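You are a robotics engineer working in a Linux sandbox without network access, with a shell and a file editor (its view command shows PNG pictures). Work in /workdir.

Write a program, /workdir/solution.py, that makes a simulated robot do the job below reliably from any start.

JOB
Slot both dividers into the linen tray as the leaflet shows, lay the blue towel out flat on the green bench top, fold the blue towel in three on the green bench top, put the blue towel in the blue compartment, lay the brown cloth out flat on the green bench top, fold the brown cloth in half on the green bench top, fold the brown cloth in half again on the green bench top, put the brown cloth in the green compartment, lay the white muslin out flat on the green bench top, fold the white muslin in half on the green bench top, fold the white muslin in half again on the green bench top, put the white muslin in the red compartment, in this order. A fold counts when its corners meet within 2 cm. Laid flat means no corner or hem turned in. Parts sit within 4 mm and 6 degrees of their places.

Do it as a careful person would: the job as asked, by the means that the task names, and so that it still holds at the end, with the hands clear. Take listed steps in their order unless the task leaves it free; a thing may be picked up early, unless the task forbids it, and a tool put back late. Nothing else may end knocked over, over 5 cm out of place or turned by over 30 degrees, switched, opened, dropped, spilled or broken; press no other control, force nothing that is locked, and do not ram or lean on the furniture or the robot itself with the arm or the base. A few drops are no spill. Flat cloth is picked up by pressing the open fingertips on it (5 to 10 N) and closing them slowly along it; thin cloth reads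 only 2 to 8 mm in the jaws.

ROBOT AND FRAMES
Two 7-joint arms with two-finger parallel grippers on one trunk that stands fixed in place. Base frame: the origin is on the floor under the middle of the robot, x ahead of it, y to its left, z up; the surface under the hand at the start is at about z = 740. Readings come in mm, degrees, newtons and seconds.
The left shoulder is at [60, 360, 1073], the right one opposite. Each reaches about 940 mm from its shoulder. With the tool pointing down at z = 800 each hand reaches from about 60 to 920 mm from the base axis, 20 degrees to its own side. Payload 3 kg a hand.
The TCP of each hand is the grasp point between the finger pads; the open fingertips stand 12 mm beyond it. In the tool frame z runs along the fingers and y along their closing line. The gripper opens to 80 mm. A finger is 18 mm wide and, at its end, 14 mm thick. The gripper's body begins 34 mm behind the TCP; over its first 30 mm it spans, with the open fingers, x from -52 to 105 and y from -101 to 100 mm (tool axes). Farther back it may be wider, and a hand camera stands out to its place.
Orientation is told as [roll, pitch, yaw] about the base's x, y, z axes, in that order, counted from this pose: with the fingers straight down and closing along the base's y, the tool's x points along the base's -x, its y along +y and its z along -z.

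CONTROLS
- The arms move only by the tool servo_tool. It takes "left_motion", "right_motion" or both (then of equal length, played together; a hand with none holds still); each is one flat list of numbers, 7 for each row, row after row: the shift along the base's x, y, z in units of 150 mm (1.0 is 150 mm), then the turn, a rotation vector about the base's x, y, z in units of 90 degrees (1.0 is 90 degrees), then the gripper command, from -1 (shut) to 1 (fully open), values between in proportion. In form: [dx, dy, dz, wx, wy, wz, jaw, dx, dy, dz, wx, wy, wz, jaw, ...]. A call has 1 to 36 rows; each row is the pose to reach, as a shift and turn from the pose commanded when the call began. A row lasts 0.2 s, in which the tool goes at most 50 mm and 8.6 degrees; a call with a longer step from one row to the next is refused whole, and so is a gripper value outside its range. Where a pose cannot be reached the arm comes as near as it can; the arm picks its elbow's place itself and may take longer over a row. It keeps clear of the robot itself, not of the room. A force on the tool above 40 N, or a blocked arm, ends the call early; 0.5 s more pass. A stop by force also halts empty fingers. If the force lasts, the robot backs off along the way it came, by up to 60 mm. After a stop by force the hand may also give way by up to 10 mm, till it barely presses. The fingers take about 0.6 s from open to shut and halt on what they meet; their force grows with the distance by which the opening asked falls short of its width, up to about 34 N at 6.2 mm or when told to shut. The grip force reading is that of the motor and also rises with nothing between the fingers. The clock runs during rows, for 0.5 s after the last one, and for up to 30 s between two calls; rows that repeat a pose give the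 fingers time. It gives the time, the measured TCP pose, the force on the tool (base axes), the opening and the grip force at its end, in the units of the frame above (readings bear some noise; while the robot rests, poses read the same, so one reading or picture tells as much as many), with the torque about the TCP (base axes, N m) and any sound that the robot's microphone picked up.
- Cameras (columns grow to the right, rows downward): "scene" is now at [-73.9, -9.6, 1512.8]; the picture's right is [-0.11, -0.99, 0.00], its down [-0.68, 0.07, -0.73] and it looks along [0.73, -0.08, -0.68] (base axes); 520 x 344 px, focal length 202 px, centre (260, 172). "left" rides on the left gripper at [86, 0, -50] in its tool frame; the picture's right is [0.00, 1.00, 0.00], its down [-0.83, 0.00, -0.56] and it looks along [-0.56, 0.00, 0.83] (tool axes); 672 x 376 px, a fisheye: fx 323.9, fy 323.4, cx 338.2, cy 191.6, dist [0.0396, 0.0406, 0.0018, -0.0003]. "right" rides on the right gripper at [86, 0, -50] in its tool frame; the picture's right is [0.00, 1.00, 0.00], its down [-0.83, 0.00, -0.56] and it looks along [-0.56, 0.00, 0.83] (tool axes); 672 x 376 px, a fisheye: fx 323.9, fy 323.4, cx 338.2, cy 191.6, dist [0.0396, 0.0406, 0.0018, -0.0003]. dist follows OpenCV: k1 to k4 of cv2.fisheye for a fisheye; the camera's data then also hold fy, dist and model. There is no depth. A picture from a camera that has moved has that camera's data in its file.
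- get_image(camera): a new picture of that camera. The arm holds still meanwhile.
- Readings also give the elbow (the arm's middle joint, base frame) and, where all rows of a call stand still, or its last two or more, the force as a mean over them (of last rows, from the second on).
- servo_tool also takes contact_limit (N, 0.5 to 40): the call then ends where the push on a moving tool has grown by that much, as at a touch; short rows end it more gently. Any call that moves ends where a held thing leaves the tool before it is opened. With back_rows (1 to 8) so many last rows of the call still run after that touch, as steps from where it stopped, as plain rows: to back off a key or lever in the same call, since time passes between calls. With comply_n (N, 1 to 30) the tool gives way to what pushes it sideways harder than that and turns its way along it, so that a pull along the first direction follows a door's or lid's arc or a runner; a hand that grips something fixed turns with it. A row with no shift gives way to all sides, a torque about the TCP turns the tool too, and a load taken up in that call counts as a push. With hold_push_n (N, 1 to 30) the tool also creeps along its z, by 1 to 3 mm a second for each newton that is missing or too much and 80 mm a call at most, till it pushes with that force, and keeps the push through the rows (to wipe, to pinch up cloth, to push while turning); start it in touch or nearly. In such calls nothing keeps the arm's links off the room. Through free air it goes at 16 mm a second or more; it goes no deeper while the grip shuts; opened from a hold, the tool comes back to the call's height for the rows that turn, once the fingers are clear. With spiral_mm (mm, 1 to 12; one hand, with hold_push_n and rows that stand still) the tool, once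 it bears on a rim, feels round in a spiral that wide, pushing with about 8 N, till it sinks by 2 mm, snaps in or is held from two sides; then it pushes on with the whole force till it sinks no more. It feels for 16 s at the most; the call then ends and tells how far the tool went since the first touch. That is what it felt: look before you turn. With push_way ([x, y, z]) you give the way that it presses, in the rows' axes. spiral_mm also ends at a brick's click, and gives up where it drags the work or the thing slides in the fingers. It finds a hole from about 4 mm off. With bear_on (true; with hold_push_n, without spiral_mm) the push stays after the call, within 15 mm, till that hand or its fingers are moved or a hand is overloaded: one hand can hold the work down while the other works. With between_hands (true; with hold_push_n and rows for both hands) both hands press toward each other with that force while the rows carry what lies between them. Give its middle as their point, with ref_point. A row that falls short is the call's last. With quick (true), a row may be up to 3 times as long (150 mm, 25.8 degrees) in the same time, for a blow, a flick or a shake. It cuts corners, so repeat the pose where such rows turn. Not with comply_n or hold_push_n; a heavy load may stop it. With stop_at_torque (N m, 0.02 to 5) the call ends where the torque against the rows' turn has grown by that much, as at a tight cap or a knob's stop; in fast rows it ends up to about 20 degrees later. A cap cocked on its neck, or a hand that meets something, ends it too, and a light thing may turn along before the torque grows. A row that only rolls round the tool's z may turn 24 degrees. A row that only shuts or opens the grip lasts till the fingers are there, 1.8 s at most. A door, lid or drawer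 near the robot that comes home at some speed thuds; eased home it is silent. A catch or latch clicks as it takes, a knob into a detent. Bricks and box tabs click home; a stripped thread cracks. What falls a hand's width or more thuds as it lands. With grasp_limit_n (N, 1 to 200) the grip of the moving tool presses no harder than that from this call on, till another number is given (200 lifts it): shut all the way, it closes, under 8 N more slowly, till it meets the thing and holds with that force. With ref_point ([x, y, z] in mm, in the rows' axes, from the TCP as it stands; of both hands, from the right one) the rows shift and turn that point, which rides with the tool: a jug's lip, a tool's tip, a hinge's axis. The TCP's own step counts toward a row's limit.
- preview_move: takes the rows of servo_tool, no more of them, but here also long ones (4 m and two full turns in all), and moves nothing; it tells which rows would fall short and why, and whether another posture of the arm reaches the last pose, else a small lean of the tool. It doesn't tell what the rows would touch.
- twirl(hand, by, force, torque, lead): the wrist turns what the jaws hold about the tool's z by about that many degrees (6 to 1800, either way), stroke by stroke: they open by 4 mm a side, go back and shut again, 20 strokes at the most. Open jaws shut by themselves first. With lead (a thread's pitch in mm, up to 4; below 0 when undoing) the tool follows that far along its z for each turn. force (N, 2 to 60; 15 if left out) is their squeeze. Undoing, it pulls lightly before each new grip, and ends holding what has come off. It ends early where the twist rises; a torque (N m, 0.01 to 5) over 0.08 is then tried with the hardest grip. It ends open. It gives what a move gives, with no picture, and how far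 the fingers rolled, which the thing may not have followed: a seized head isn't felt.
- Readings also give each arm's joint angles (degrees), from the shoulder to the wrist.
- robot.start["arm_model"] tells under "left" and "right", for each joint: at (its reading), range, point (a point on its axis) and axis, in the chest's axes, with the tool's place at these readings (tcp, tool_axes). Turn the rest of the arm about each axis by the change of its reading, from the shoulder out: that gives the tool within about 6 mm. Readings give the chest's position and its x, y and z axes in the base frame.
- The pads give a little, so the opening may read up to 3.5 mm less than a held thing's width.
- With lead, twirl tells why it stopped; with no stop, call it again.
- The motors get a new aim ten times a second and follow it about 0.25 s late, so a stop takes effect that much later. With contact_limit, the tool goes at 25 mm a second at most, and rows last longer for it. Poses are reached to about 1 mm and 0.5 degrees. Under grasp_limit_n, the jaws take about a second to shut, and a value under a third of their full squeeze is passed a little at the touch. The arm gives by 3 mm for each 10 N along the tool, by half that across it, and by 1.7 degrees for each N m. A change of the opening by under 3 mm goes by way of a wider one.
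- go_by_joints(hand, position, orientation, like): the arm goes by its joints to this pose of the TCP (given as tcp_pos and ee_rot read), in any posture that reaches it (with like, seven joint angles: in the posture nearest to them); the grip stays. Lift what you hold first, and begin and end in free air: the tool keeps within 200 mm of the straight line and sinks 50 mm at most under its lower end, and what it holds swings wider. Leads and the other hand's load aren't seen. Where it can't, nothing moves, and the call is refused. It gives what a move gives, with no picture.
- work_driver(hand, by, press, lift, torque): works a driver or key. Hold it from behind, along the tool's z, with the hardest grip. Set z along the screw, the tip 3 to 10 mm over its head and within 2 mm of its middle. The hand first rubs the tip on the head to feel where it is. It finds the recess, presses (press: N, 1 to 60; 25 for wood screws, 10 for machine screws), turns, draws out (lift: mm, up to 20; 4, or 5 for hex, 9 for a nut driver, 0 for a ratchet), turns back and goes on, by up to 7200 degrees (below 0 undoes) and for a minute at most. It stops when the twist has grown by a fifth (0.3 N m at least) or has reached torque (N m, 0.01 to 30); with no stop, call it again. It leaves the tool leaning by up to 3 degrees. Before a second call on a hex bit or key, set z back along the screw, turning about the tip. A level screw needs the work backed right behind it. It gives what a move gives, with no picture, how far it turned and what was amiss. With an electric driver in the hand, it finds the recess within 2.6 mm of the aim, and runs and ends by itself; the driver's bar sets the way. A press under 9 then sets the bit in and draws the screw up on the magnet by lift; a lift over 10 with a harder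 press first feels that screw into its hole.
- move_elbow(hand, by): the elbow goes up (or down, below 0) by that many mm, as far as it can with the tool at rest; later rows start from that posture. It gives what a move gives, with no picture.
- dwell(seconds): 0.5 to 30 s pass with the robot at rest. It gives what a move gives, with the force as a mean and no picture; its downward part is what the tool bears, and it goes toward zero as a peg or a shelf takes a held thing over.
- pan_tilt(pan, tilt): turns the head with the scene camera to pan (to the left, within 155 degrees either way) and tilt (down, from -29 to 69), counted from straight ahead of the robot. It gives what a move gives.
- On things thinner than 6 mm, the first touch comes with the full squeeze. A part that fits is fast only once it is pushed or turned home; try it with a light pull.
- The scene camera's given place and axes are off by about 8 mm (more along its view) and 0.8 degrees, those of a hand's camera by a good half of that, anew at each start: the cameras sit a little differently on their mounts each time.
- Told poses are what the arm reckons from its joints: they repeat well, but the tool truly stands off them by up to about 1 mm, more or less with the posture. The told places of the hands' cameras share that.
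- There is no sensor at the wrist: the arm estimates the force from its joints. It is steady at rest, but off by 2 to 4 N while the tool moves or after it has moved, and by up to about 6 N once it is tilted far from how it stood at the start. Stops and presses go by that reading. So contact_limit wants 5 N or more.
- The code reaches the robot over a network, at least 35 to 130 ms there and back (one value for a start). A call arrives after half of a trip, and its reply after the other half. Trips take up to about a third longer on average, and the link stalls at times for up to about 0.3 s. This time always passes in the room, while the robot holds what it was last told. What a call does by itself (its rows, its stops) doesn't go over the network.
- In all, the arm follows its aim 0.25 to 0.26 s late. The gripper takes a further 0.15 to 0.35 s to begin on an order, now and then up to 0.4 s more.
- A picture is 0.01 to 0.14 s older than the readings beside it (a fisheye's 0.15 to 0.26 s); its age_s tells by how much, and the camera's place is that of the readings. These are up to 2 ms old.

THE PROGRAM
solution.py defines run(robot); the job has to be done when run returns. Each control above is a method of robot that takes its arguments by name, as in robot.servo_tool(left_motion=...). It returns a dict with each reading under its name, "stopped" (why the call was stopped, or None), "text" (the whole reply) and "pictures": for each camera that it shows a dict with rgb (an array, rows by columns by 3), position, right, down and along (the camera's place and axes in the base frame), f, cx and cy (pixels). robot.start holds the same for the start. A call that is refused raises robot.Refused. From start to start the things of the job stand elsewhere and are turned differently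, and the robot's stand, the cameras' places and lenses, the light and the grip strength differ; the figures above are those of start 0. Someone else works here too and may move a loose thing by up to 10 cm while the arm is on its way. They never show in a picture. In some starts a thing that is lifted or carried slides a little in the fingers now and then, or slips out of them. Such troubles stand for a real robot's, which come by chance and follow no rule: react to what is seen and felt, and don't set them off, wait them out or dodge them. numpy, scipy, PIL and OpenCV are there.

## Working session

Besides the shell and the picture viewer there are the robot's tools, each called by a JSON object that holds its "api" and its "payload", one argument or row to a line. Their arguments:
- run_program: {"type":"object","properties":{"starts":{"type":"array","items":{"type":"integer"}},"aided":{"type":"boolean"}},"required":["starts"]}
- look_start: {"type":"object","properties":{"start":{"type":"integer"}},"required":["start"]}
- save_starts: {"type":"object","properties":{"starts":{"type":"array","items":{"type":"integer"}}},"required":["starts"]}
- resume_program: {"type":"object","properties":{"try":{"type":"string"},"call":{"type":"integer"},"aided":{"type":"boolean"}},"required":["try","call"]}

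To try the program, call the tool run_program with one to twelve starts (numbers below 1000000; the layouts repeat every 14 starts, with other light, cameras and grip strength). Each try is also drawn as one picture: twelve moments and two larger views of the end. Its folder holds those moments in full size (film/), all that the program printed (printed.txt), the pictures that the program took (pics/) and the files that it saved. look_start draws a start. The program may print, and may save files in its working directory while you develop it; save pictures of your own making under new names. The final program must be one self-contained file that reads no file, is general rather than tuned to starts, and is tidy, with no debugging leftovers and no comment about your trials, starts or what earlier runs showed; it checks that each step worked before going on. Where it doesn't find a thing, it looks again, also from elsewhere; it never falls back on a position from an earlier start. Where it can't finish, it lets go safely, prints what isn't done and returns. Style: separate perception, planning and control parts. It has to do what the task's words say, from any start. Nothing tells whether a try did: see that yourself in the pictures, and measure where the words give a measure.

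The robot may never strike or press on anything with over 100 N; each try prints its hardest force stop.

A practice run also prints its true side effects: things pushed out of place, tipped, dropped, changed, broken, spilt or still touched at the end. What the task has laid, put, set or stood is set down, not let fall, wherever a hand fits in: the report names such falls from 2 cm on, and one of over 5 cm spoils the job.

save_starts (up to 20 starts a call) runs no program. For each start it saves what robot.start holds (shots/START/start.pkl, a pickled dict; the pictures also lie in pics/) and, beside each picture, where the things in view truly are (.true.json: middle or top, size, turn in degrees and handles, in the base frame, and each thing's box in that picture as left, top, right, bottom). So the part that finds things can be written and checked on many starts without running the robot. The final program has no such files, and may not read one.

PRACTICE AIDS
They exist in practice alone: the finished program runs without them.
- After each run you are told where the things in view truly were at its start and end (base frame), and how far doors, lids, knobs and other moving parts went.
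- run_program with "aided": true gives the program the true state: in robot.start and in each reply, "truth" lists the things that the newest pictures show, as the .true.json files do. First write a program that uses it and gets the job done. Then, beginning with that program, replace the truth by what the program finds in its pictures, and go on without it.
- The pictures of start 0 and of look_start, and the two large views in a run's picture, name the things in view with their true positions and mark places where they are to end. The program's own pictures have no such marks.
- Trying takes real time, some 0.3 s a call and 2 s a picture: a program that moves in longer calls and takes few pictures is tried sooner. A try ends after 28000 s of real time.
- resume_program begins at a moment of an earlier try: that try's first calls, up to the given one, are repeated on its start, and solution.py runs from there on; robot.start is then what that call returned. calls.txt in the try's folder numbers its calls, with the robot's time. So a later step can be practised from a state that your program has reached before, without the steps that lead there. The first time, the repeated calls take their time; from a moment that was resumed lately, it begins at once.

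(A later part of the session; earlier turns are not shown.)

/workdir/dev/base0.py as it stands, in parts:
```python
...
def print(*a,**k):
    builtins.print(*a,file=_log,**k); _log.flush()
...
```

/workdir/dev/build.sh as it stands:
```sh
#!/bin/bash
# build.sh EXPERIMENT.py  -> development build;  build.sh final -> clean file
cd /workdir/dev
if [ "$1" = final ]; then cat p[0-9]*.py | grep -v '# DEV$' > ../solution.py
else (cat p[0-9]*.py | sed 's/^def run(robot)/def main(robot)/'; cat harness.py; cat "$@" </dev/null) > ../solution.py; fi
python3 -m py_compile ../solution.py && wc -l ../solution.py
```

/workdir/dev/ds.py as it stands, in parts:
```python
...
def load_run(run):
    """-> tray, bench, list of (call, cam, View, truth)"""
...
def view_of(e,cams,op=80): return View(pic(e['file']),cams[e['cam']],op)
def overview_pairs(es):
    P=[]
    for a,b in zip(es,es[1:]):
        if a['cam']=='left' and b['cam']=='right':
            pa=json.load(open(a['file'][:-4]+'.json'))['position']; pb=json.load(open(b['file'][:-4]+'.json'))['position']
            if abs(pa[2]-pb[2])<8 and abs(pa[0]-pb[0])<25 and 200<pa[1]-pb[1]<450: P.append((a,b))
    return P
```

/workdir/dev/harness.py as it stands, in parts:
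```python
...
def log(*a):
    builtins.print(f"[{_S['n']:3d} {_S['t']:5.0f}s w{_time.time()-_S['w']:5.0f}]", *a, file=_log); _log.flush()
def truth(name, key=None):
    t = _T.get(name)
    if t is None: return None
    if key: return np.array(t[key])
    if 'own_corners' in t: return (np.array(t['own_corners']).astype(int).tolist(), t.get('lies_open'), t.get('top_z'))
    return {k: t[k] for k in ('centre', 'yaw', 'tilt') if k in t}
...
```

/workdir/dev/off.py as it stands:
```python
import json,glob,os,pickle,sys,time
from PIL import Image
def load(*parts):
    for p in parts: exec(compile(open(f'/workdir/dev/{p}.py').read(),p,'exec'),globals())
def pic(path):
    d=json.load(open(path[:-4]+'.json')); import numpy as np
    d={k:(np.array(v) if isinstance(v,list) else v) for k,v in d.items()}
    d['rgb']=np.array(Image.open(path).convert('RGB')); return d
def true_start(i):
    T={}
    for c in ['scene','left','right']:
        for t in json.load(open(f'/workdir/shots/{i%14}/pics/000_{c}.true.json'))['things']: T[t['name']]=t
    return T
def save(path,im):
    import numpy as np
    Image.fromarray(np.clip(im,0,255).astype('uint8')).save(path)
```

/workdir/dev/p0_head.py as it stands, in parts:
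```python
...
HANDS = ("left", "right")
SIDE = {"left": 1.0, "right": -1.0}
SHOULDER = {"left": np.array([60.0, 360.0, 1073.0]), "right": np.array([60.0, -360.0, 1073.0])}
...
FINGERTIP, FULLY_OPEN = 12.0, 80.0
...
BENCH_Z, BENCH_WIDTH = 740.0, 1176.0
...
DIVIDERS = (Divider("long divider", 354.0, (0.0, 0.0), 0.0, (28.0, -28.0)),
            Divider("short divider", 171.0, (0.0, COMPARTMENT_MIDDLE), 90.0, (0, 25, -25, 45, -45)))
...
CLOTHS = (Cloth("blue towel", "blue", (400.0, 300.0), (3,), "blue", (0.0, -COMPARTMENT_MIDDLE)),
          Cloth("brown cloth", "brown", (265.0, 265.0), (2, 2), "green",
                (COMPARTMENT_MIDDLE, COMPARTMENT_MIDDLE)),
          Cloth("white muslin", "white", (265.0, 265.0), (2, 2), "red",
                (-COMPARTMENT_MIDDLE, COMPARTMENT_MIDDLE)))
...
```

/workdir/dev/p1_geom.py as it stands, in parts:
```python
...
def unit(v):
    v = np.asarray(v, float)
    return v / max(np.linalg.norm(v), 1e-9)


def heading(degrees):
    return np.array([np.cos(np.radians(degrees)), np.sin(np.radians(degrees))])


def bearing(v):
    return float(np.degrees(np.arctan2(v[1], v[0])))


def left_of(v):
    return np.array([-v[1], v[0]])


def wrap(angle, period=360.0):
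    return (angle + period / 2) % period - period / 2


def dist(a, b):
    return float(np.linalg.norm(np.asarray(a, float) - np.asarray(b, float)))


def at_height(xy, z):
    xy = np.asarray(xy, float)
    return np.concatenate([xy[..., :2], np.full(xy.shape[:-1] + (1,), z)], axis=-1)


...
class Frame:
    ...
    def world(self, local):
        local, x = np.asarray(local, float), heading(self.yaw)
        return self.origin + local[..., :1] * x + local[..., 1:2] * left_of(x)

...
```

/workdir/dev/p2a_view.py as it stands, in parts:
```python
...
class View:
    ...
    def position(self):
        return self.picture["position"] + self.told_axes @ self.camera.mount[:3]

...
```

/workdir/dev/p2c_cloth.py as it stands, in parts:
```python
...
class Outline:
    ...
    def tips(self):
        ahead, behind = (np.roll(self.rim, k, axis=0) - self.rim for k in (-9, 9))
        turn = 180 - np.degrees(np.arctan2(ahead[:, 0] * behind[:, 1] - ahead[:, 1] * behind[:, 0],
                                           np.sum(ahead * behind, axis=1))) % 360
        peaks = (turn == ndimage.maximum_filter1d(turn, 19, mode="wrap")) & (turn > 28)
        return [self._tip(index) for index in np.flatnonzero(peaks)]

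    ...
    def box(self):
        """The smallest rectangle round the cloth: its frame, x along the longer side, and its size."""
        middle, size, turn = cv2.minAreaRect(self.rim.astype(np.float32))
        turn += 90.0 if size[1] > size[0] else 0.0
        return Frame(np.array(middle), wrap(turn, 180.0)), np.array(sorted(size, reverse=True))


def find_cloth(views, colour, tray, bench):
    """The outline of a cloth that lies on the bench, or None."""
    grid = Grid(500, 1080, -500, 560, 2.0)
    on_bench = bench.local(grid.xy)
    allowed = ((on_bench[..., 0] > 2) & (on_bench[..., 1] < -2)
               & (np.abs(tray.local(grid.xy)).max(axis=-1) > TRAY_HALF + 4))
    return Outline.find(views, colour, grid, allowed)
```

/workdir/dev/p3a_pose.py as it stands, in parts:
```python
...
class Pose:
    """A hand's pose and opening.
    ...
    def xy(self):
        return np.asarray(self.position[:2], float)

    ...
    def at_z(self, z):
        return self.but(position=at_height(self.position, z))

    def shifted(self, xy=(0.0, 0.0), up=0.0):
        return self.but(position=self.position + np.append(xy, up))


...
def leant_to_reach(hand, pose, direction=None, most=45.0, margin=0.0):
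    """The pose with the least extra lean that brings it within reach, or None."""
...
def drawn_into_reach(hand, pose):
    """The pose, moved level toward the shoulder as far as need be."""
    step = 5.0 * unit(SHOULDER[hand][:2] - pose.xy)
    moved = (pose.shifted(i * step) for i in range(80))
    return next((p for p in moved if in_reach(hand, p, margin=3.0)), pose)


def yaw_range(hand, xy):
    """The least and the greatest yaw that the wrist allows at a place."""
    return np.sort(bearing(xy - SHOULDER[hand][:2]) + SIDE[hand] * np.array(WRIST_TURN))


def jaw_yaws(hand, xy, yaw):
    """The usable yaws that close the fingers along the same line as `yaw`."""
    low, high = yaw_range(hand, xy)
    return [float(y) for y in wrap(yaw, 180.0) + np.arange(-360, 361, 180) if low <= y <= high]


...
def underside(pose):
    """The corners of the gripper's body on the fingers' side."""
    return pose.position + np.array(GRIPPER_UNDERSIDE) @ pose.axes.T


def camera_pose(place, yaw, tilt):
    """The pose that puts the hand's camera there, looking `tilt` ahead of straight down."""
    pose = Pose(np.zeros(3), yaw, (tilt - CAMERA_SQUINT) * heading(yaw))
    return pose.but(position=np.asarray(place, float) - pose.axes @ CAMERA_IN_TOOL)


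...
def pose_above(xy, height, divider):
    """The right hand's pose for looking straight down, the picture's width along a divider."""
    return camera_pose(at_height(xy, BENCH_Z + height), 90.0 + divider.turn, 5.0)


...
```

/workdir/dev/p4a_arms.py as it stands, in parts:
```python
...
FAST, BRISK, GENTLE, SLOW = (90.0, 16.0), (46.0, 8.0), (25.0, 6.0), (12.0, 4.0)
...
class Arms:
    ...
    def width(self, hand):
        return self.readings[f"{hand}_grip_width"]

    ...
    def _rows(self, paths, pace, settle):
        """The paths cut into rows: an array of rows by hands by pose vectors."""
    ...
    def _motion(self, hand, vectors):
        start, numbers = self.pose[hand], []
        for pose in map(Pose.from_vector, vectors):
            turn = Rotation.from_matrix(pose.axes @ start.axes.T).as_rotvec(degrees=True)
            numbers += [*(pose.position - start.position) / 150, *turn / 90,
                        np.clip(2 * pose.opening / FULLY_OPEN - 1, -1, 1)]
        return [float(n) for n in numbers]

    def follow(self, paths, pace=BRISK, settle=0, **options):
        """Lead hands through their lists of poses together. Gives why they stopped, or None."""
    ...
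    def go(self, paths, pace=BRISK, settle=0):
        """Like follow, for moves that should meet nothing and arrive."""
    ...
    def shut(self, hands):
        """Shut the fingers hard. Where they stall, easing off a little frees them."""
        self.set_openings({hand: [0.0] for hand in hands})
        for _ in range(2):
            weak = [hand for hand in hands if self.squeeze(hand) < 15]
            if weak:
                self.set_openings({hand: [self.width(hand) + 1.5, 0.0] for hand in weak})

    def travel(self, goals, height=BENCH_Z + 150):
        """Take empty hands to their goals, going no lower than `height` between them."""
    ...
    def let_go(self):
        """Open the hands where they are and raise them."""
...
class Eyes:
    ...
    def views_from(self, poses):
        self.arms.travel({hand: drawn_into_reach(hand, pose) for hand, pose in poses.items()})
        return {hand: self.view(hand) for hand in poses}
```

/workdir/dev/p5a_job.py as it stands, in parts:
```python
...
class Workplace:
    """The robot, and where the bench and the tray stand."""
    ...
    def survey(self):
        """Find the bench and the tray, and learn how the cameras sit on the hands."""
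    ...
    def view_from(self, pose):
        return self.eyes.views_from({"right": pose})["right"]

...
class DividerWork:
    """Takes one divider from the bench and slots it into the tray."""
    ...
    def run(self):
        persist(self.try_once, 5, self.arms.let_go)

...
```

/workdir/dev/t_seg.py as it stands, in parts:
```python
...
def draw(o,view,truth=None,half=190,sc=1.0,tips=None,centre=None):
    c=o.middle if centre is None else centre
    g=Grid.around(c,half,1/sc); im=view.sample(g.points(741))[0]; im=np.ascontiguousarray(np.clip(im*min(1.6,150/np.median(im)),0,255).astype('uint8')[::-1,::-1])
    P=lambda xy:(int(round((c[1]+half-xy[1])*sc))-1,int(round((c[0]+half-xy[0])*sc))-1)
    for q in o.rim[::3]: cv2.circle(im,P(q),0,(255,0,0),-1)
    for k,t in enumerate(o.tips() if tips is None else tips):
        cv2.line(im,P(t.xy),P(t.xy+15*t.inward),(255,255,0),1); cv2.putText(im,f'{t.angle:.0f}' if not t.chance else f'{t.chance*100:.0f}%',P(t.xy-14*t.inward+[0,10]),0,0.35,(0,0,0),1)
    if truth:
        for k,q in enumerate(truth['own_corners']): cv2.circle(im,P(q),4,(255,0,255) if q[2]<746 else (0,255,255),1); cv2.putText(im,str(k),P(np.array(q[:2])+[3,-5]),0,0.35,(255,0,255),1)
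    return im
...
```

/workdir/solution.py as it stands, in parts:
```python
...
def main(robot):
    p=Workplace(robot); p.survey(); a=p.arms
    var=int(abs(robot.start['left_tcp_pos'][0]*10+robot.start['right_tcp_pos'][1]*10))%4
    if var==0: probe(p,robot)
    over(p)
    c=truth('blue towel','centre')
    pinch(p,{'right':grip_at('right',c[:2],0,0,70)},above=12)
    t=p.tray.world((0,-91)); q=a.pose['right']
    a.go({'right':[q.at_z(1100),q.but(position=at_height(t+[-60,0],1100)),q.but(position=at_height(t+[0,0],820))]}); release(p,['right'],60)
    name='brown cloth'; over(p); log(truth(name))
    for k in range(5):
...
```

View /workdir/v/m.png

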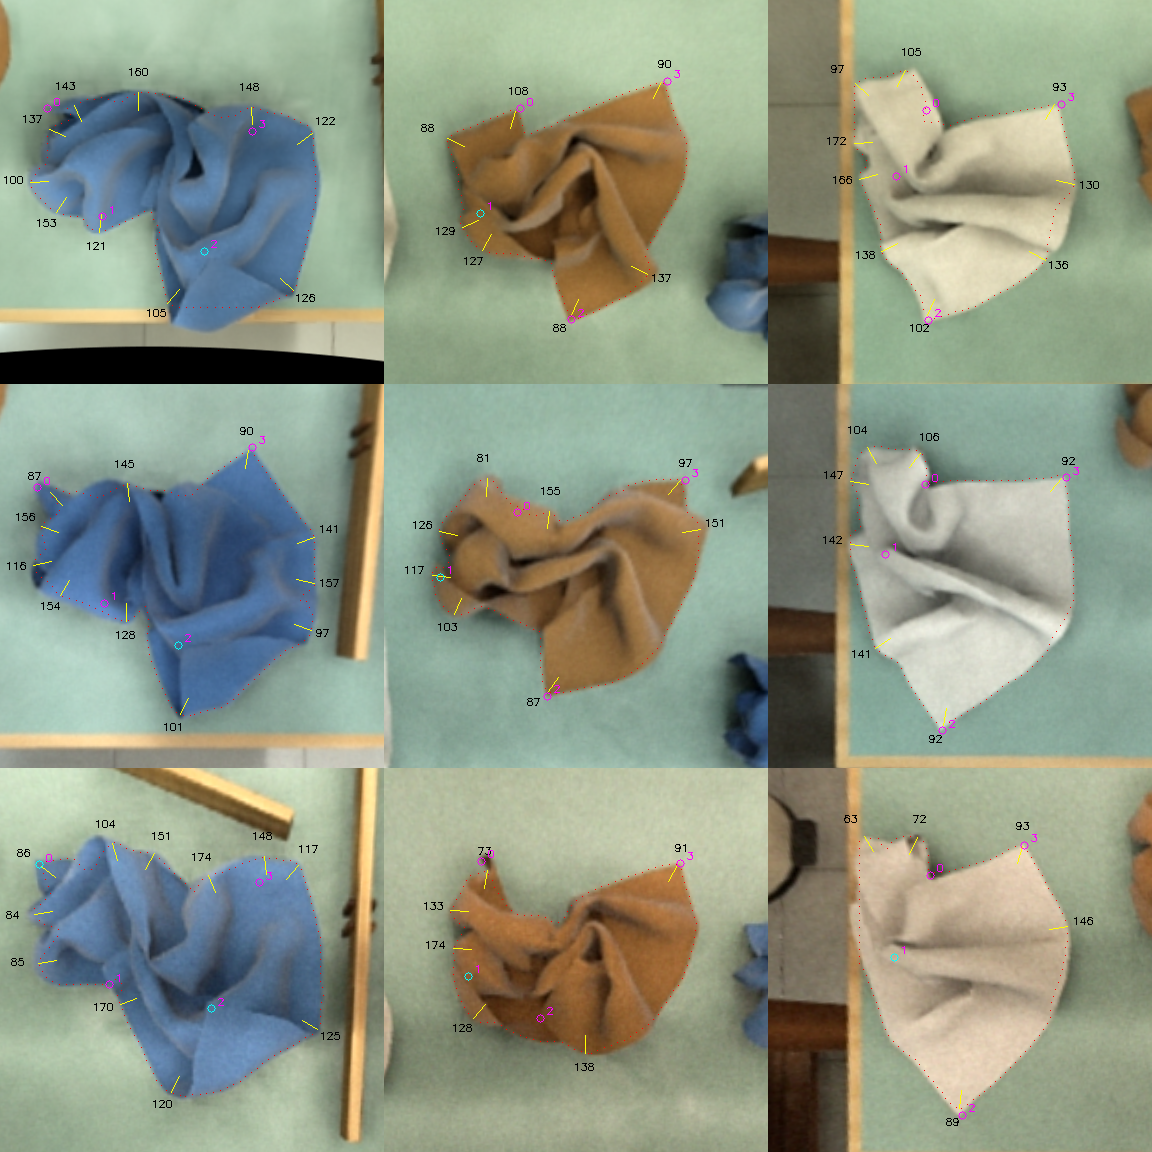

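```bash
cd /workdir; cat > dev/p3b_cloth.py <<'E'


def overview_poses(middle_y=0.0):
    return {hand: camera_pose((660, middle_y + 150 * SIDE[hand], 1220), 0.0, 18.0) for hand in HANDS}


def waiting_pose(hand):
    """Where a hand keeps out of the other's way."""
    return camera_pose((500, 540 * SIDE[hand], 1200), 0.0, 18.0)


def fingertip_depth(pose):
    """How far the lowest edge of the fingertips lies below the TCP."""
    lean = np.radians(np.linalg.norm(pose.lean))
    return FINGERTIP * np.cos(lean) + 9.0 * np.sin(lean)


def pinch_options(hand, xy, yaw, opening, play=0, floor=BENCH_Z):
    """(Awkwardness, pose) for the ways to set both fingertips on a spot, closing across `yaw`.

    The closing line may be turned by `play` degrees. For far spots the hand leans across it.
    """
    options = []
    for turn in np.arange(-play, play + 1, 15.0):
        for usable in jaw_yaws(hand, xy, yaw + turn):
            ahead = heading(usable) * np.sign(heading(usable) @ (xy - SHOULDER[hand][:2]))
            upright = Pose(at_height(xy, floor + FINGERTIP), usable, opening=opening)
            pose = leant_to_reach(hand, upright, ahead, most=40.0, margin=2.0)
            if pose:
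                pose = pose.at_z(floor + fingertip_depth(pose))
                if underside(pose)[:, 2].min() > floor + 6:
                    options.append((np.linalg.norm(pose.lean) / 25 + abs(turn) / 45, pose))
    return options


def best_pinch(options, liked):
    """Of such options, the pose that is least awkward and needs least turning from `liked`."""
    return min(options, key=lambda o: o[0] + abs(o[1].yaw - liked) / 900, default=(0, None))[1]


def tip_pinches(hand, tip):
    depth = 23.0 if tip.angle > 75 else 29.0
    return pinch_options(hand, tip.xy + depth * tip.inward, bearing(tip.inward), 32.0, play=60)


def reaching(hand, pose):
    """The pose with as much lean as it needs, or else moved toward the shoulder."""
    return (leant_to_reach(hand, pose, most=50.0, margin=2.0)
            or drawn_into_reach(hand, pose.but(lean=45.0 * unit(pose.xy - SHOULDER[hand][:2]))))


@dataclass(frozen=True, eq=False)
class Span:
    """Two hands with a cloth between them. `turn` is the left hand's bearing from the right."""
    middle: np.ndarray
    turn: float
    gap: float
    yaws: np.ndarray

    @classmethod
    def of(cls, poses):
        left, right = poses["left"], poses["right"]
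        return cls((left.position + right.position) / 2, bearing(left.xy - right.xy),
                   dist(left.xy, right.xy), np.array([left.yaw, right.yaw]))

    def but(self, **changes):
        return replace(self, **changes)

    def at(self, x, y, height):
        return self.but(middle=np.array([x, y, BENCH_Z + height]))

    def toward(self, other, share):
        return Span(*(a + share * (b - a) for a, b in zip(vars(self).values(), vars(other).values())))

    def poses(self):
        half = np.append(heading(self.turn) * self.gap / 2, 0.0)
        return {hand: reaching(hand, Pose(self.middle + SIDE[hand] * half, yaw, opening=0.0))
                for hand, yaw in zip(HANDS, self.yaws)}


def together(steps):
    """A list of poses by hand, as paths by hand."""
    return {hand: [step[hand] for step in steps] for hand in steps[0]}


def laying_yaw(hand, pinch, tip, turn):
    """The yaw at which a pinched tip points away from the robot and from the other hand."""
    swing = 90.0 - turn
    return pinch.yaw + swing + wrap(-135.0 * SIDE[hand] - bearing(tip.inward) - swing)


def spreading_grips(tips):
    """For a tip in each hand: (awkwardness, pinches, the yaws to lay them with), or None."""
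    apart = tips["left"].xy - tips["right"].xy
    turn, pinches, yaws, awkwardness = bearing(apart), {}, [], 0.0
    if not -12 < turn < 192 and not turn < -168:
        return None
    turn = 90.0 + wrap(turn - 90.0)
    for hand in HANDS:
        low, high = yaw_range(hand, np.array([800.0, 100.0 * SIDE[hand]]))
        rated = []
        for cost, pose in tip_pinches(hand, tips[hand]):
            wanted = laying_yaw(hand, pose, tips[hand], turn)
            yaw = np.clip(wanted, low + 8, high - 8)
            rated.append((cost + abs(wanted - yaw) / 60 + abs(pose.yaw) / 900, pose, yaw))
        if not rated:
            return None
        cost, pinches[hand], yaw = min(rated, key=lambda option: option[0])
        awkwardness += cost
        yaws.append(yaw)
    if Span.of(pinches).gap < 120 + 90 * abs(heading(turn)[0]):
        return None
    return awkwardness, pinches, np.array(yaws)


def lifting_path(pinches, yaws, middle_y, drop):
    """From the pinches to where the cloth hangs free between level hands."""
    start = Span.of(pinches)
    start = start.but(turn=90.0 + wrap(start.turn - 90.0))
    raised = start.at(*start.middle[:2], 130)
    hanging = raised.at(610, middle_y, drop + 35).but(turn=90.0, yaws=yaws)
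    clear = {hand: pose.shifted(up=45).but(opening=0.0) for hand, pose in pinches.items()}
    return [clear] + [raised.toward(hanging, share).poses() for share in np.linspace(0, 1, 6)]


def laying_path(span, drop, far_x):
    """Let the lower hem down at the bench's near edge, then draw the cloth out away from it."""
    y, start_x = span.middle[1], min(525.0, far_x - drop)
    spans = [span.at(start_x, y, drop + 35)]
    for share in np.linspace(0, 1, 9)[1:]:
        spans.append(span.at(start_x + share * (far_x - 30 - start_x), y,
                             32 + (drop - 60) * (1 - share) ** 1.15))
    return [s.poses() for s in spans + [span.at(far_x, y, 20)]]


def trailing_path(hand, pinch, length, middle_y):
    """Hang a cloth from one hand, then lay it out in a line along the bench."""
    side = SIDE[hand]
    way = -side if pinch.xy[1] * side > middle_y * side - 60 else side
    low, high = yaw_range(hand, np.array([690.0, middle_y + way * length / 2]))
    held = pinch.but(lean=(0.0, 0.0), opening=0.0, yaw=np.clip(pinch.yaw, low + 10, high - 10))

    def at(ahead, height):
        return reaching(hand, held.but(position=np.array([690.0, middle_y + way * ahead, BENCH_Z + height])))

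    half = length / 2
    return [pinch.shifted(up=45).but(opening=0.0), reaching(hand, held.at_z(BENCH_Z + 170)),
            at(-half - 20, length + 15), at(-half - 20, length + 15), at(half - 70, 45), at(half - 20, 21)]
E
cat > dev/e_lib.py <<'E'
LAYOUT=[(500.5,125.8),(649.6,164.5),(479.3,75.6),(406.3,58.1),(554.2,154.3),(605.7,121.4),(549.4,37.2),(477.4,80.9),(623.3,107.9),(582.6,138.3),(481.6,61.6),(532.2,137.7),(480.0,70.7),(406.4,56.1)]
def layout(robot): return int(np.argmin([dist(robot.start['left_tcp_pos'][:2],q) for q in LAYOUT]))
OTHER={'left':'right','right':'left'}
def scene(p,name,tag=''):
    p.eyes.robot.get_image(camera='scene'); log(tag,name,truth(name))
def look(p,cloth,y0=0,tag='LOOK'):
    V=list(p.eyes.views_from(overview_poses(y0)).values())
    o=find_cloth(V,cloth.colour,p.tray,p.bench)
    if o is None: log(tag,'none',truth(cloth.name)); return None
    f,s=o.box(); log(tag,cloth.colour,'area %.2f'%(o.area/np.prod(cloth.size)),'box',f.origin,round(f.yaw),s,truth(cloth.name))
    return o
def pinch(p,grips,push=7,above=4):
    a=p.arms; goals={h:waiting_pose(h) for h in HANDS}
    goals.update({h:g.shifted(up=65) for h,g in grips.items()})
    a.travel(goals,BENCH_Z+130)
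    st=a.follow({h:[g.shifted(up=above)] for h,g in grips.items()},GENTLE)
    if st: log('descent',st[:80])
    a.follow({h:[a.pose[h]] for h in grips},settle=2,hold_push_n=push,push_way=[0,0,-1])
    a.shut(list(grips))
    log('pinch',{h:(a.width(h),a.pose[h].position,round(g.yaw),round(np.linalg.norm(g.lean))) for h,g in grips.items()})
    return all(a.width(h)>0.8 for h in grips)
def release(p,hands,op=36):
    a=p.arms
    a.follow({h:[a.pose[h].but(opening=op,position=at_height(a.pose[h].position,max(a.pose[h].position[2],BENCH_Z+fingertip_depth(a.pose[h])+4)))] for h in hands})
    a.go({h:[a.pose[h].shifted(up=70)] for h in hands})
def feasible(p,paths):
    a=p.arms; rows=a._rows(paths,(400,60),0)
    r=a.robot.preview_move(**{h+'_motion':a._motion(h,rows[:,i]) for i,h in enumerate(paths)})
    ok='fall short' not in r['text']
    if not ok: log('preview',r['text'][:200].replace('\n',' '))
    return ok
def label(cloth,tip):
    K=truth(cloth.name,'own_corners'); d=np.linalg.norm(K[:,:2]-tip.xy,axis=1); i=int(np.argmin(d))
    return i if d[i]<14 and K[i][2]<765 else None
def spread(p,cloth,pinches,yaws,y0):
    a=p.arms
    if not pinch(p,pinches): release(p,HANDS); return False
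    L=cloth.size[0]
    a.go(together(lifting_path({h:a.pose[h] for h in HANDS},yaws,y0,L)),settle=1)
    s=Span.of(a.pose); w0=[a.width(h) for h in HANDS]
    st=a.follow(together([s.but(gap=np.hypot(*cloth.size)).poses()]),SLOW,contact_limit=6)
    s2=Span.of(a.pose); log('taut',round(s.gap),'->',round(s2.gap),w0,[a.width(h) for h in HANDS],a.readings['left_ft_force'],a.readings['right_ft_force'],(st or '')[:60])
    scene(p,cloth.name,'hang')
    gap=s2.gap-8
    drop=cloth.size[0] if abs(gap+35-cloth.size[1])<abs(gap+35-cloth.size[0])+1 else cloth.size[1]
    far=min(560+drop-17,918)
    if far>900: y0=max(y0,-15)
    a.go(together(laying_path(s2.but(gap=gap).at(610,y0,0),drop,far)),(35,8))
    release(p,HANDS); return True
def trail(p,cloth,h,g,y0):
    a=p.arms
    if not pinch(p,{h:g}): release(p,[h]); return False
    a.go({h:trailing_path(h,a.pose[h],np.hypot(*cloth.size)-20,y0)},(40,8)); release(p,[h]); return True
def is_flat(cloth):
    K=truth(cloth.name,'own_corners'); s=sorted(dist(K[i][:2],K[(i+1)%4][:2]) for i in range(4))
    return truth(cloth.name,'lies_open')>0.9 and K[:,2].max()<748 and K[:,2].min()>738 and s[0]>cloth.size[1]-25 and s[2]>cloth.size[0]-25
def unfold(p,cloth,y0,chord,like,tries=7):
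    for k in range(tries):
        try:
            o=look(p,cloth,y0)
            if is_flat(cloth): log('FLAT after',k); return o
            T=[t for t in o.tips() if t.angle<140 and t.xy[0]>548]; lab={t:label(cloth,t) for t in T}
            log('tips',[(t.xy.astype(int).tolist(),lab[t]) for t in T if lab[t] is not None],len(T))
            opts=[]
            for l,r in itertools.permutations(T,2):
                i,j=lab[l],lab[r]; n=(i is not None)+(j is not None)
                if n==2: v=(1.0+0.2*(like==min(i,j)%2 if abs(i-j)==1 else like==1)) if (i-j)%2 else 0.0
                elif n==1: v=chord+0.05*(140-max(l.angle,r.angle))/50
                else: v=0.1
                if v<0.2: continue
                g=spreading_grips({'left':l,'right':r})
                if g: opts.append((v-0.05*g[0],'pair',g,(i,j)))
            for t in T:
                for h in HANDS:
                    O=tip_pinches(h,t); g=best_pinch(O,0)
                    if g: opts.append(((0.3 if lab[t] is not None else 0.12+0.05*(140-t.angle)/50)-0.03*min(c for c,_ in O)+0.01*np.random.rand(),h,g,lab[t]))
            opts.sort(key=lambda x:-x[0])
            for v,kind,g,info in opts[:8]:
                if kind=='pair':
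                    if not feasible(p,together([{h:x.shifted(up=120) for h,x in g[1].items()},g[1]]+lifting_path(g[1],g[2],y0,cloth.size[0]))): continue
                    log('ACT pair',info,round(v,2),g[2]); spread(p,cloth,g[1],g[2],y0)
                else: log('ACT trail',kind,info,round(v,2)); trail(p,cloth,kind,g,y0)
                break
        except Setback as e:
            log('SETBACK',e); p.arms.let_go()
    o=look(p,cloth,y0)
    return o if is_flat(cloth) else None
def carry_heap(p,cloth,h,xy,height,z):
    o=look(p,cloth,0); a=p.arms
    O=[x for yaw in (0,) for x in pinch_options(h,o.middle-[15,0],yaw,60,play=90)]
    pinch(p,{h:best_pinch(O,0)},above=12); q=a.pose[h].but(opening=0.0)
    f=lambda xy,z: reaching(h,q.but(position=at_height(xy,z),lean=(0,0),yaw=0.0))
    a.go({h:[q.shifted(up=60),f(q.xy,height),f(xy+[-40,0],height),f(xy,z)]}); release(p,[h],60)
def fold(p,name,grips,goals,endlean,hgt=0.33,pull=None):
    a=p.arms
    if not pinch(p,grips): log('MISSED')
    P={}
    for h in grips:
        s=a.pose[h]; P[h]=[]
        if pull is not None:
            P[h]+=[s.shifted(up=10),s.shifted(pull,up=14)]; s=s.shifted(pull)
        D=goals[h]-s.xy; L=np.linalg.norm(D)
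        for f in np.linspace(0,1,13)[1:]:
            q=s.but(position=at_height(s.xy+D*(1-np.cos(np.pi*f))/2,BENCH_Z+12+12*f+hgt*L*np.sin(np.pi*f)),lean=np.array(s.lean)*(1-f)-unit(D)*endlean*f)
            P[h].append(reaching(h,q))
    a.go(P,(30,8)); scene(p,name,'down'); release(p,list(grips))
def edge_pinch(h,xy,u,op,liked=0):
    return best_pinch(pinch_options(h,xy,bearing(u),op),liked) or best_pinch(pinch_options(h,xy,bearing(u),op,play=90),liked)
def axes_of(o,toward):
    f,s=o.box(); k=int(np.argmax([heading(f.yaw+90*i)@toward for i in range(4)])); u=heading(f.yaw+90*k)
    return f.origin,u,left_of(u),s[k%2],s[1-k%2]
E
cat > dev/e_sq.py <<'E'
def main(robot):
    p=Workplace(robot); n=layout(robot); p.survey(); log('LAYOUT',n); off=p.bench.origin[1]-393
    if n in (0,1,2,3,4,6): blue(p,(0,1,2,3,4,6).index(n),off)
    else: square(p,(5,7,8,9,10,11).index(n),off)
def square(p,var,off):
    a=p.arms; carry_heap(p,CLOTHS[0],'right',p.tray.world((0,-91)),1100,820)
    cloth=CLOTHS[1]
    if var>=3: carry_heap(p,cloth,'left',np.array([900,300+off]),1000,790); cloth=CLOTHS[2]
    name=cloth.name; y0=-20+off/4
    o=unfold(p,cloth,y0,[0.4,0.1][var%2],0)
    if o is None: return
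    c,u,v,L,W=axes_of(o,np.array([-1.,0])); g=22
    if var%3==0: G={'right':edge_pinch('right',c-u*(L/2-g),u,32)}; goals={'right':c+u*(L/2-g)}
    else:
        G={h:edge_pinch(h,c-u*(L/2-g)-SIDE[h]*v*(W/2-26),u,28,-180*SIDE[h]*(var%3==2)) for h in HANDS}; goals={h:c+u*(L/2-g)-SIDE[h]*v*(W/2-26) for h in HANDS}
    fold(p,name,G,goals,[20,0,20][var%3]); o=look(p,cloth,y0,'FOLD1')
    c,u,v,L,W=axes_of(o,np.array([0,-1.])); op,g=[(32,22),(50,24),(70,20),(50,16),(32,16),(70,28)][var]
    fold(p,name,{'right':edge_pinch('right',c-u*(L/2-g),u,op)},{'right':c+u*(L/2-g)},20); o=look(p,cloth,y0,'FOLD2')
    c,u,v,L,W=axes_of(o,np.array([-1.,0])); d=unit(u+v); 
    kind=var%3; k=c+u*L/2+v*W/2
    G=[edge_pinch('right',c,v,76),edge_pinch('right',k-36*d,d,50),edge_pinch('right',k-30*d,d,78)][kind]
    pinch(p,{'right':G},push=9,above=10); q=a.pose['right']
    a.go({'right':[q.shifted(up=170)]},GENTLE); scene(p,name,'lifted')
    t=p.tray.world((91.5,91.5) if var>=9 else (-91.5,91.5))+q.xy-c; e=(q.xy-c)*1.6
    a.go({'right':[q.but(position=at_height(t-e,920)),q.but(position=at_height(t,BENCH_Z+30))]},(35,8)); scene(p,name,'in')
    release(p,['right'],50); p.view_from(pose_above(p.tray.world((0,60)),260,DIVIDERS[0])); log('STOWED',truth(name),t-q.xy+c)
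def blue(p,var,off):
    a=p.arms; a.travel({'left':waiting_pose('left')})
    for d in DIVIDERS:
        try: DividerWork(p,d).run()
        except GiveUp as e: log('GIVEUP',e)
    carry_heap(p,CLOTHS[1],'left',np.array([900,280+off]),1000,790)
    cloth=CLOTHS[0]; name=cloth.name; y0=-80+off*0.8
    o=unfold(p,cloth,y0,[0.4,0.1][var%2],var//2%2)
    if o is None: return
    f,s=o.box(); g=22
    if abs(f.yaw)>45:
        c,u,v,L,W=axes_of(o,np.array([0,-1.]))
        fold(p,name,{'left':edge_pinch('left',c-u*(L/2-g),u,32)},{'left':c+u*(L/6-g)},20); o=look(p,cloth,y0,'FOLD1')
        fold(p,name,{'right':edge_pinch('right',c+u*(L/2-g),u,32)},{'right':c-u*(L/6-g)},20); o=look(p,cloth,y0,'FOLD2')
    else:
        c,u,v,L,W=axes_of(o,np.array([1.,0])); pull=-u*105
        G={h:edge_pinch(h,c-u*(L/2-g)+SIDE[h]*v*(W/2-26),u,28) for h in HANDS}
        fold(p,name,G,{h:c+pull+u*(L/6-g)+SIDE[h]*v*(W/2-26) for h in HANDS},0,pull=pull); o=look(p,cloth,y0,'FOLD1')
        c,u,v,L1,W=axes_of(o,np.array([-1.,0]))
        G={h:edge_pinch(h,c-u*(L1/2-g)-SIDE[h]*v*(W/2-26),u,28) for h in HANDS}
        fold(p,name,G,{h:c+u*(L1/2-g)-SIDE[h]*v*(W/2-26) for h in HANDS},20); o=look(p,cloth,y0,'FOLD2')
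    f,s=o.box(); u=heading(f.yaw); c=f.origin
    if var%2==0:
        G=edge_pinch('right',c,left_of(u),76,90*(abs(f.yaw)<45)); pinch(p,{'right':G},push=9,above=10); q=a.pose['right']
        a.go({'right':[q.shifted(up=200)]},GENTLE); scene(p,name,'lifted'); t=p.tray.world(cloth.place)
        a.go({'right':[q.but(position=at_height(t,950),yaw=90.),q.but(position=at_height(t,BENCH_Z+30),yaw=90.)]},(35,8))
    else:
        u=u*np.sign(u@[1,-0.5]); G=edge_pinch('right',c+u*(s[0]/2-24),u,70,bearing(u)); pinch(p,{'right':G},push=9,above=10); q=a.pose['right']
        a.go({'right':[reaching('right',q.shifted(-u*130,up=130)),reaching('right',q.shifted(-u*200,up=340))]},(35,8)); scene(p,name,'lifted'); t=p.tray.world(cloth.place)
        P=lambda x,z: reaching('right',q.but(position=at_height(t+[x,0],BENCH_Z+z),yaw=0.,lean=(0,0)))
        a.go({'right':[P(-150,360),P(-150,290),P(100,50),P(126,30)]},(35,8))
    scene(p,name,'in'); release(p,['right'],50); p.view_from(pose_above(p.tray.world((0,-60)),300,DIVIDERS[0])); log('STOWED',truth(name),t)
E
cd dev; ./build.sh e_lib.py e_sq.py; cd ..
python3 - <<'E'
exec(open('/workdir/dev/ds.py').read()); load('p0_head','p1_geom','p2a_view','p2b_tray','p2c_cloth','p3a_pose','p3b_cloth')
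np.set_printoptions(precision=0,suppress=True)
tray,bench,cams,es=load_run('runs/011_start10'); a,b=overview_pairs(es)[0]; V=[view_of(e,cams) for e in (a,b)]
for c in CLOTHS:
    o=find_cloth(V,c.colour,tray,bench); T=[t for t in o.tips() if t.angle<140]; t0=time.time(); n=0
    for l,r in itertools.permutations(T,2):
        g=spreading_grips({'left':l,'right':r})
        if g:
            n+=1; G=g
    print(c.name,len(T),n,time.time()-t0)
    if n:
        for s in lifting_path(G[1],G[2],-40,400): print([x.vector for x in s.values()])
for s in laying_path(Span(np.array([610,-15,0.]),90,260,np.array([-135,135.])),400,918): print([x.vector for x in s.values()])
for q in trailing_path('right',Pose(np.array([700,-200,752.])),480,-80): print(q.vector)
for q in trailing_path('left',Pose(np.array([700,200,752.])),480,-80): print(q.vector)
E
```

```text
1384 ../solution.py
blue towel 6 6 0.10377883911132812
[array([ 627., -109.,  797.,   -6.,    0.,    0.,    0.]), array([ 673., -265.,  797.,  -55.,    0.,    0.,    0.])]
[array([ 627., -109.,  870.,   -6.,    0.,    0.,    0.]), array([ 673., -265.,  870.,  -55.,    0.,    0.,    0.])]
[array([623., -78., 931., -32.,   0.,   0.,   0.]), array([ 660., -237.,  931.,  -53.,    0.,    0.,    0.])]
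[array([620., -48., 992., -57.,   0.,   0.,   0.]), array([ 648., -209.,  992.,  -51.,    0.,    0.,    0.])]
[array([ 617.,  -18., 1053.,  -83.,    0.,    0.,    0.]), array([ 635., -180., 1053.,  -49.,    0.,    0.,    0.])]
[array([ 613.,   12., 1114., -109.,    0.,    0.,    0.]), array([ 623., -151., 1114.,  -47.,    0.,    0.,    0.])]
[array([ 610.,   42., 1175., -135.,    0.,    0.,    0.]), array([ 610., -122., 1175.,  -45.,    0.,    0.,    0.])]
brown cloth 7 1 0.12051510810852051
[array([767., 147., 797.,  64.,   0.,   0.,   0.]), array([804.,   0., 799., -27.,  18.,  -9.,   0.])]
[array([767., 147., 870.,  64.,   0.,   0.,   0.]), array([804.,   0., 870., -27.,   7.,   3.,   0.])]
[array([736., 125., 931.,  61.,   0.,   0.,   0.]), array([765., -23., 931., -30.,   0.,   0.,   0.])]
[array([704., 103., 992.,  57.,   0.,   0.,   0.]), array([726., -47., 992., -34.,   0.,   0.,   0.])]
[array([ 673.,   81., 1053.,   53.,    0.,    0.,    0.]), array([ 687.,  -70., 1053.,  -38.,    0.,    0.,    0.])]
[array([ 641.,   58., 1114.,   49.,    0.,    0.,    0.]), array([ 649.,  -93., 1114.,  -41.,    0.,    0.,    0.])]
[array([ 610.,   36., 1175.,   45.,    0.,    0.,    0.]), array([ 610., -116., 1175.,  -45.,    0.,    0.,    0.])]
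white muslin 7 0 0.19323277473449707
[array([ 518.,  115., 1175., -135.,    0.,    0.,    0.]), array([ 518., -145., 1175.,  135.,    0.,    0.,    0.])]
[array([ 564.,  115., 1064., -135.,    0.,    0.,    0.]), array([ 564., -145., 1064.,  135.,    0.,    0.,    0.])]
[array([ 610.,  115., 1016., -135.,    0.,    0.,    0.]), array([ 610., -145., 1016.,  135.,    0.,    0.,    0.])]
[array([ 657.,  115.,  970., -135.,    0.,    0.,    0.]), array([ 657., -145.,  970.,  135.,    0.,    0.,    0.])]
[array([ 703.,  115.,  925., -135.,    0.,    0.,    0.]), array([ 703., -145.,  925.,  135.,    0.,    0.,    0.])]
[array([ 749.,  115.,  882., -135.,    0.,    0.,    0.]), array([ 749., -145.,  882.,  135.,    0.,    0.,    0.])]
[array([ 796.,  115.,  841., -135.,    0.,    0.,    0.]), array([ 796., -145.,  841.,  135.,    0.,    0.,    0.])]
[array([ 842.,  115.,  803., -135.,    7.,   -2.,    0.]), array([ 842., -145.,  803.,  135.,    5.,    1.,    0.])]
[array([ 888.,  115.,  772., -135.,   24.,   -7.,    0.]), array([ 888., -145.,  772.,  135.,   22.,    6.,    0.])]
[array([ 908.,  118.,  760., -135.,   43.,  -12.,    0.]), array([ 913., -146.,  760.,  135.,   44.,   11.,    0.])]
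[ 700. -200.  797.    0.    0.    0.    0.]
[ 700. -200.  910.    0.    0.    0.    0.]
[ 690. -340. 1235.    0.    0.    0.    0.]
[ 690. -340. 1235.    0.    0.    0.    0.]
[690.  90. 785.   0.   0.   0.   0.]
[690. 140. 761.   0.   4.   3.   0.]
[700. 200. 797.   0.   0.   0.   0.]
[700. 200. 910.   0.   0.   0.   0.]
[ 690.  180. 1235.    0.    0.    0.    0.]
[ 690.  180. 1235.    0.    0.    0.    0.]
[ 690. -250.  785.    0.   23.  -23.    0.]
[ 669. -278.  761.    0.   31.  -33.    0.]
```

```bash
cd /workdir; python3 - <<'E'
p='/workdir/dev/p3b_cloth.py'; s=open(p).read()
s=s.replace('''    """The pose with as much lean as it needs, or else moved toward the shoulder."""
    return (leant_to_reach(hand, pose, most=50.0, margin=2.0)
            or drawn_into_reach(hand, pose.but(lean=45.0 * unit(pose.xy - SHOULDER[hand][:2]))))
''','''    """The pose with the lean that it needs, else moved toward the shoulder; clear of the bench."""
    pose = (leant_to_reach(hand, pose, most=45.0, margin=2.0)
            or drawn_into_reach(hand, pose.but(lean=42.0 * unit(pose.xy - SHOULDER[hand][:2]))))
    return pose.shifted(up=max(BENCH_Z + 7 - underside(pose)[:, 2].min(), 0.0))
''')
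s=s.replace("rated.append((cost + abs(wanted - yaw) / 60 + abs(pose.yaw) / 900, pose, yaw))","rated.append((cost + abs(wanted - yaw) / 60 + abs(yaw + 135 * SIDE[hand]) / 600, pose, yaw))")
open(p,'w').write(s)
p='/workdir/dev/e_lib.py'; s=open(p).read()
s=s.replace("+0.01*np.random.rand(),h,g","+0.01*np.random.rand()-0.06*(h=='left' and cloth.colour=='blue'),h,g")
open(p,'w').write(s)
E
cd dev; ./build.sh e_lib.py e_sq.py
```

```text
1385 ../solution.py
```

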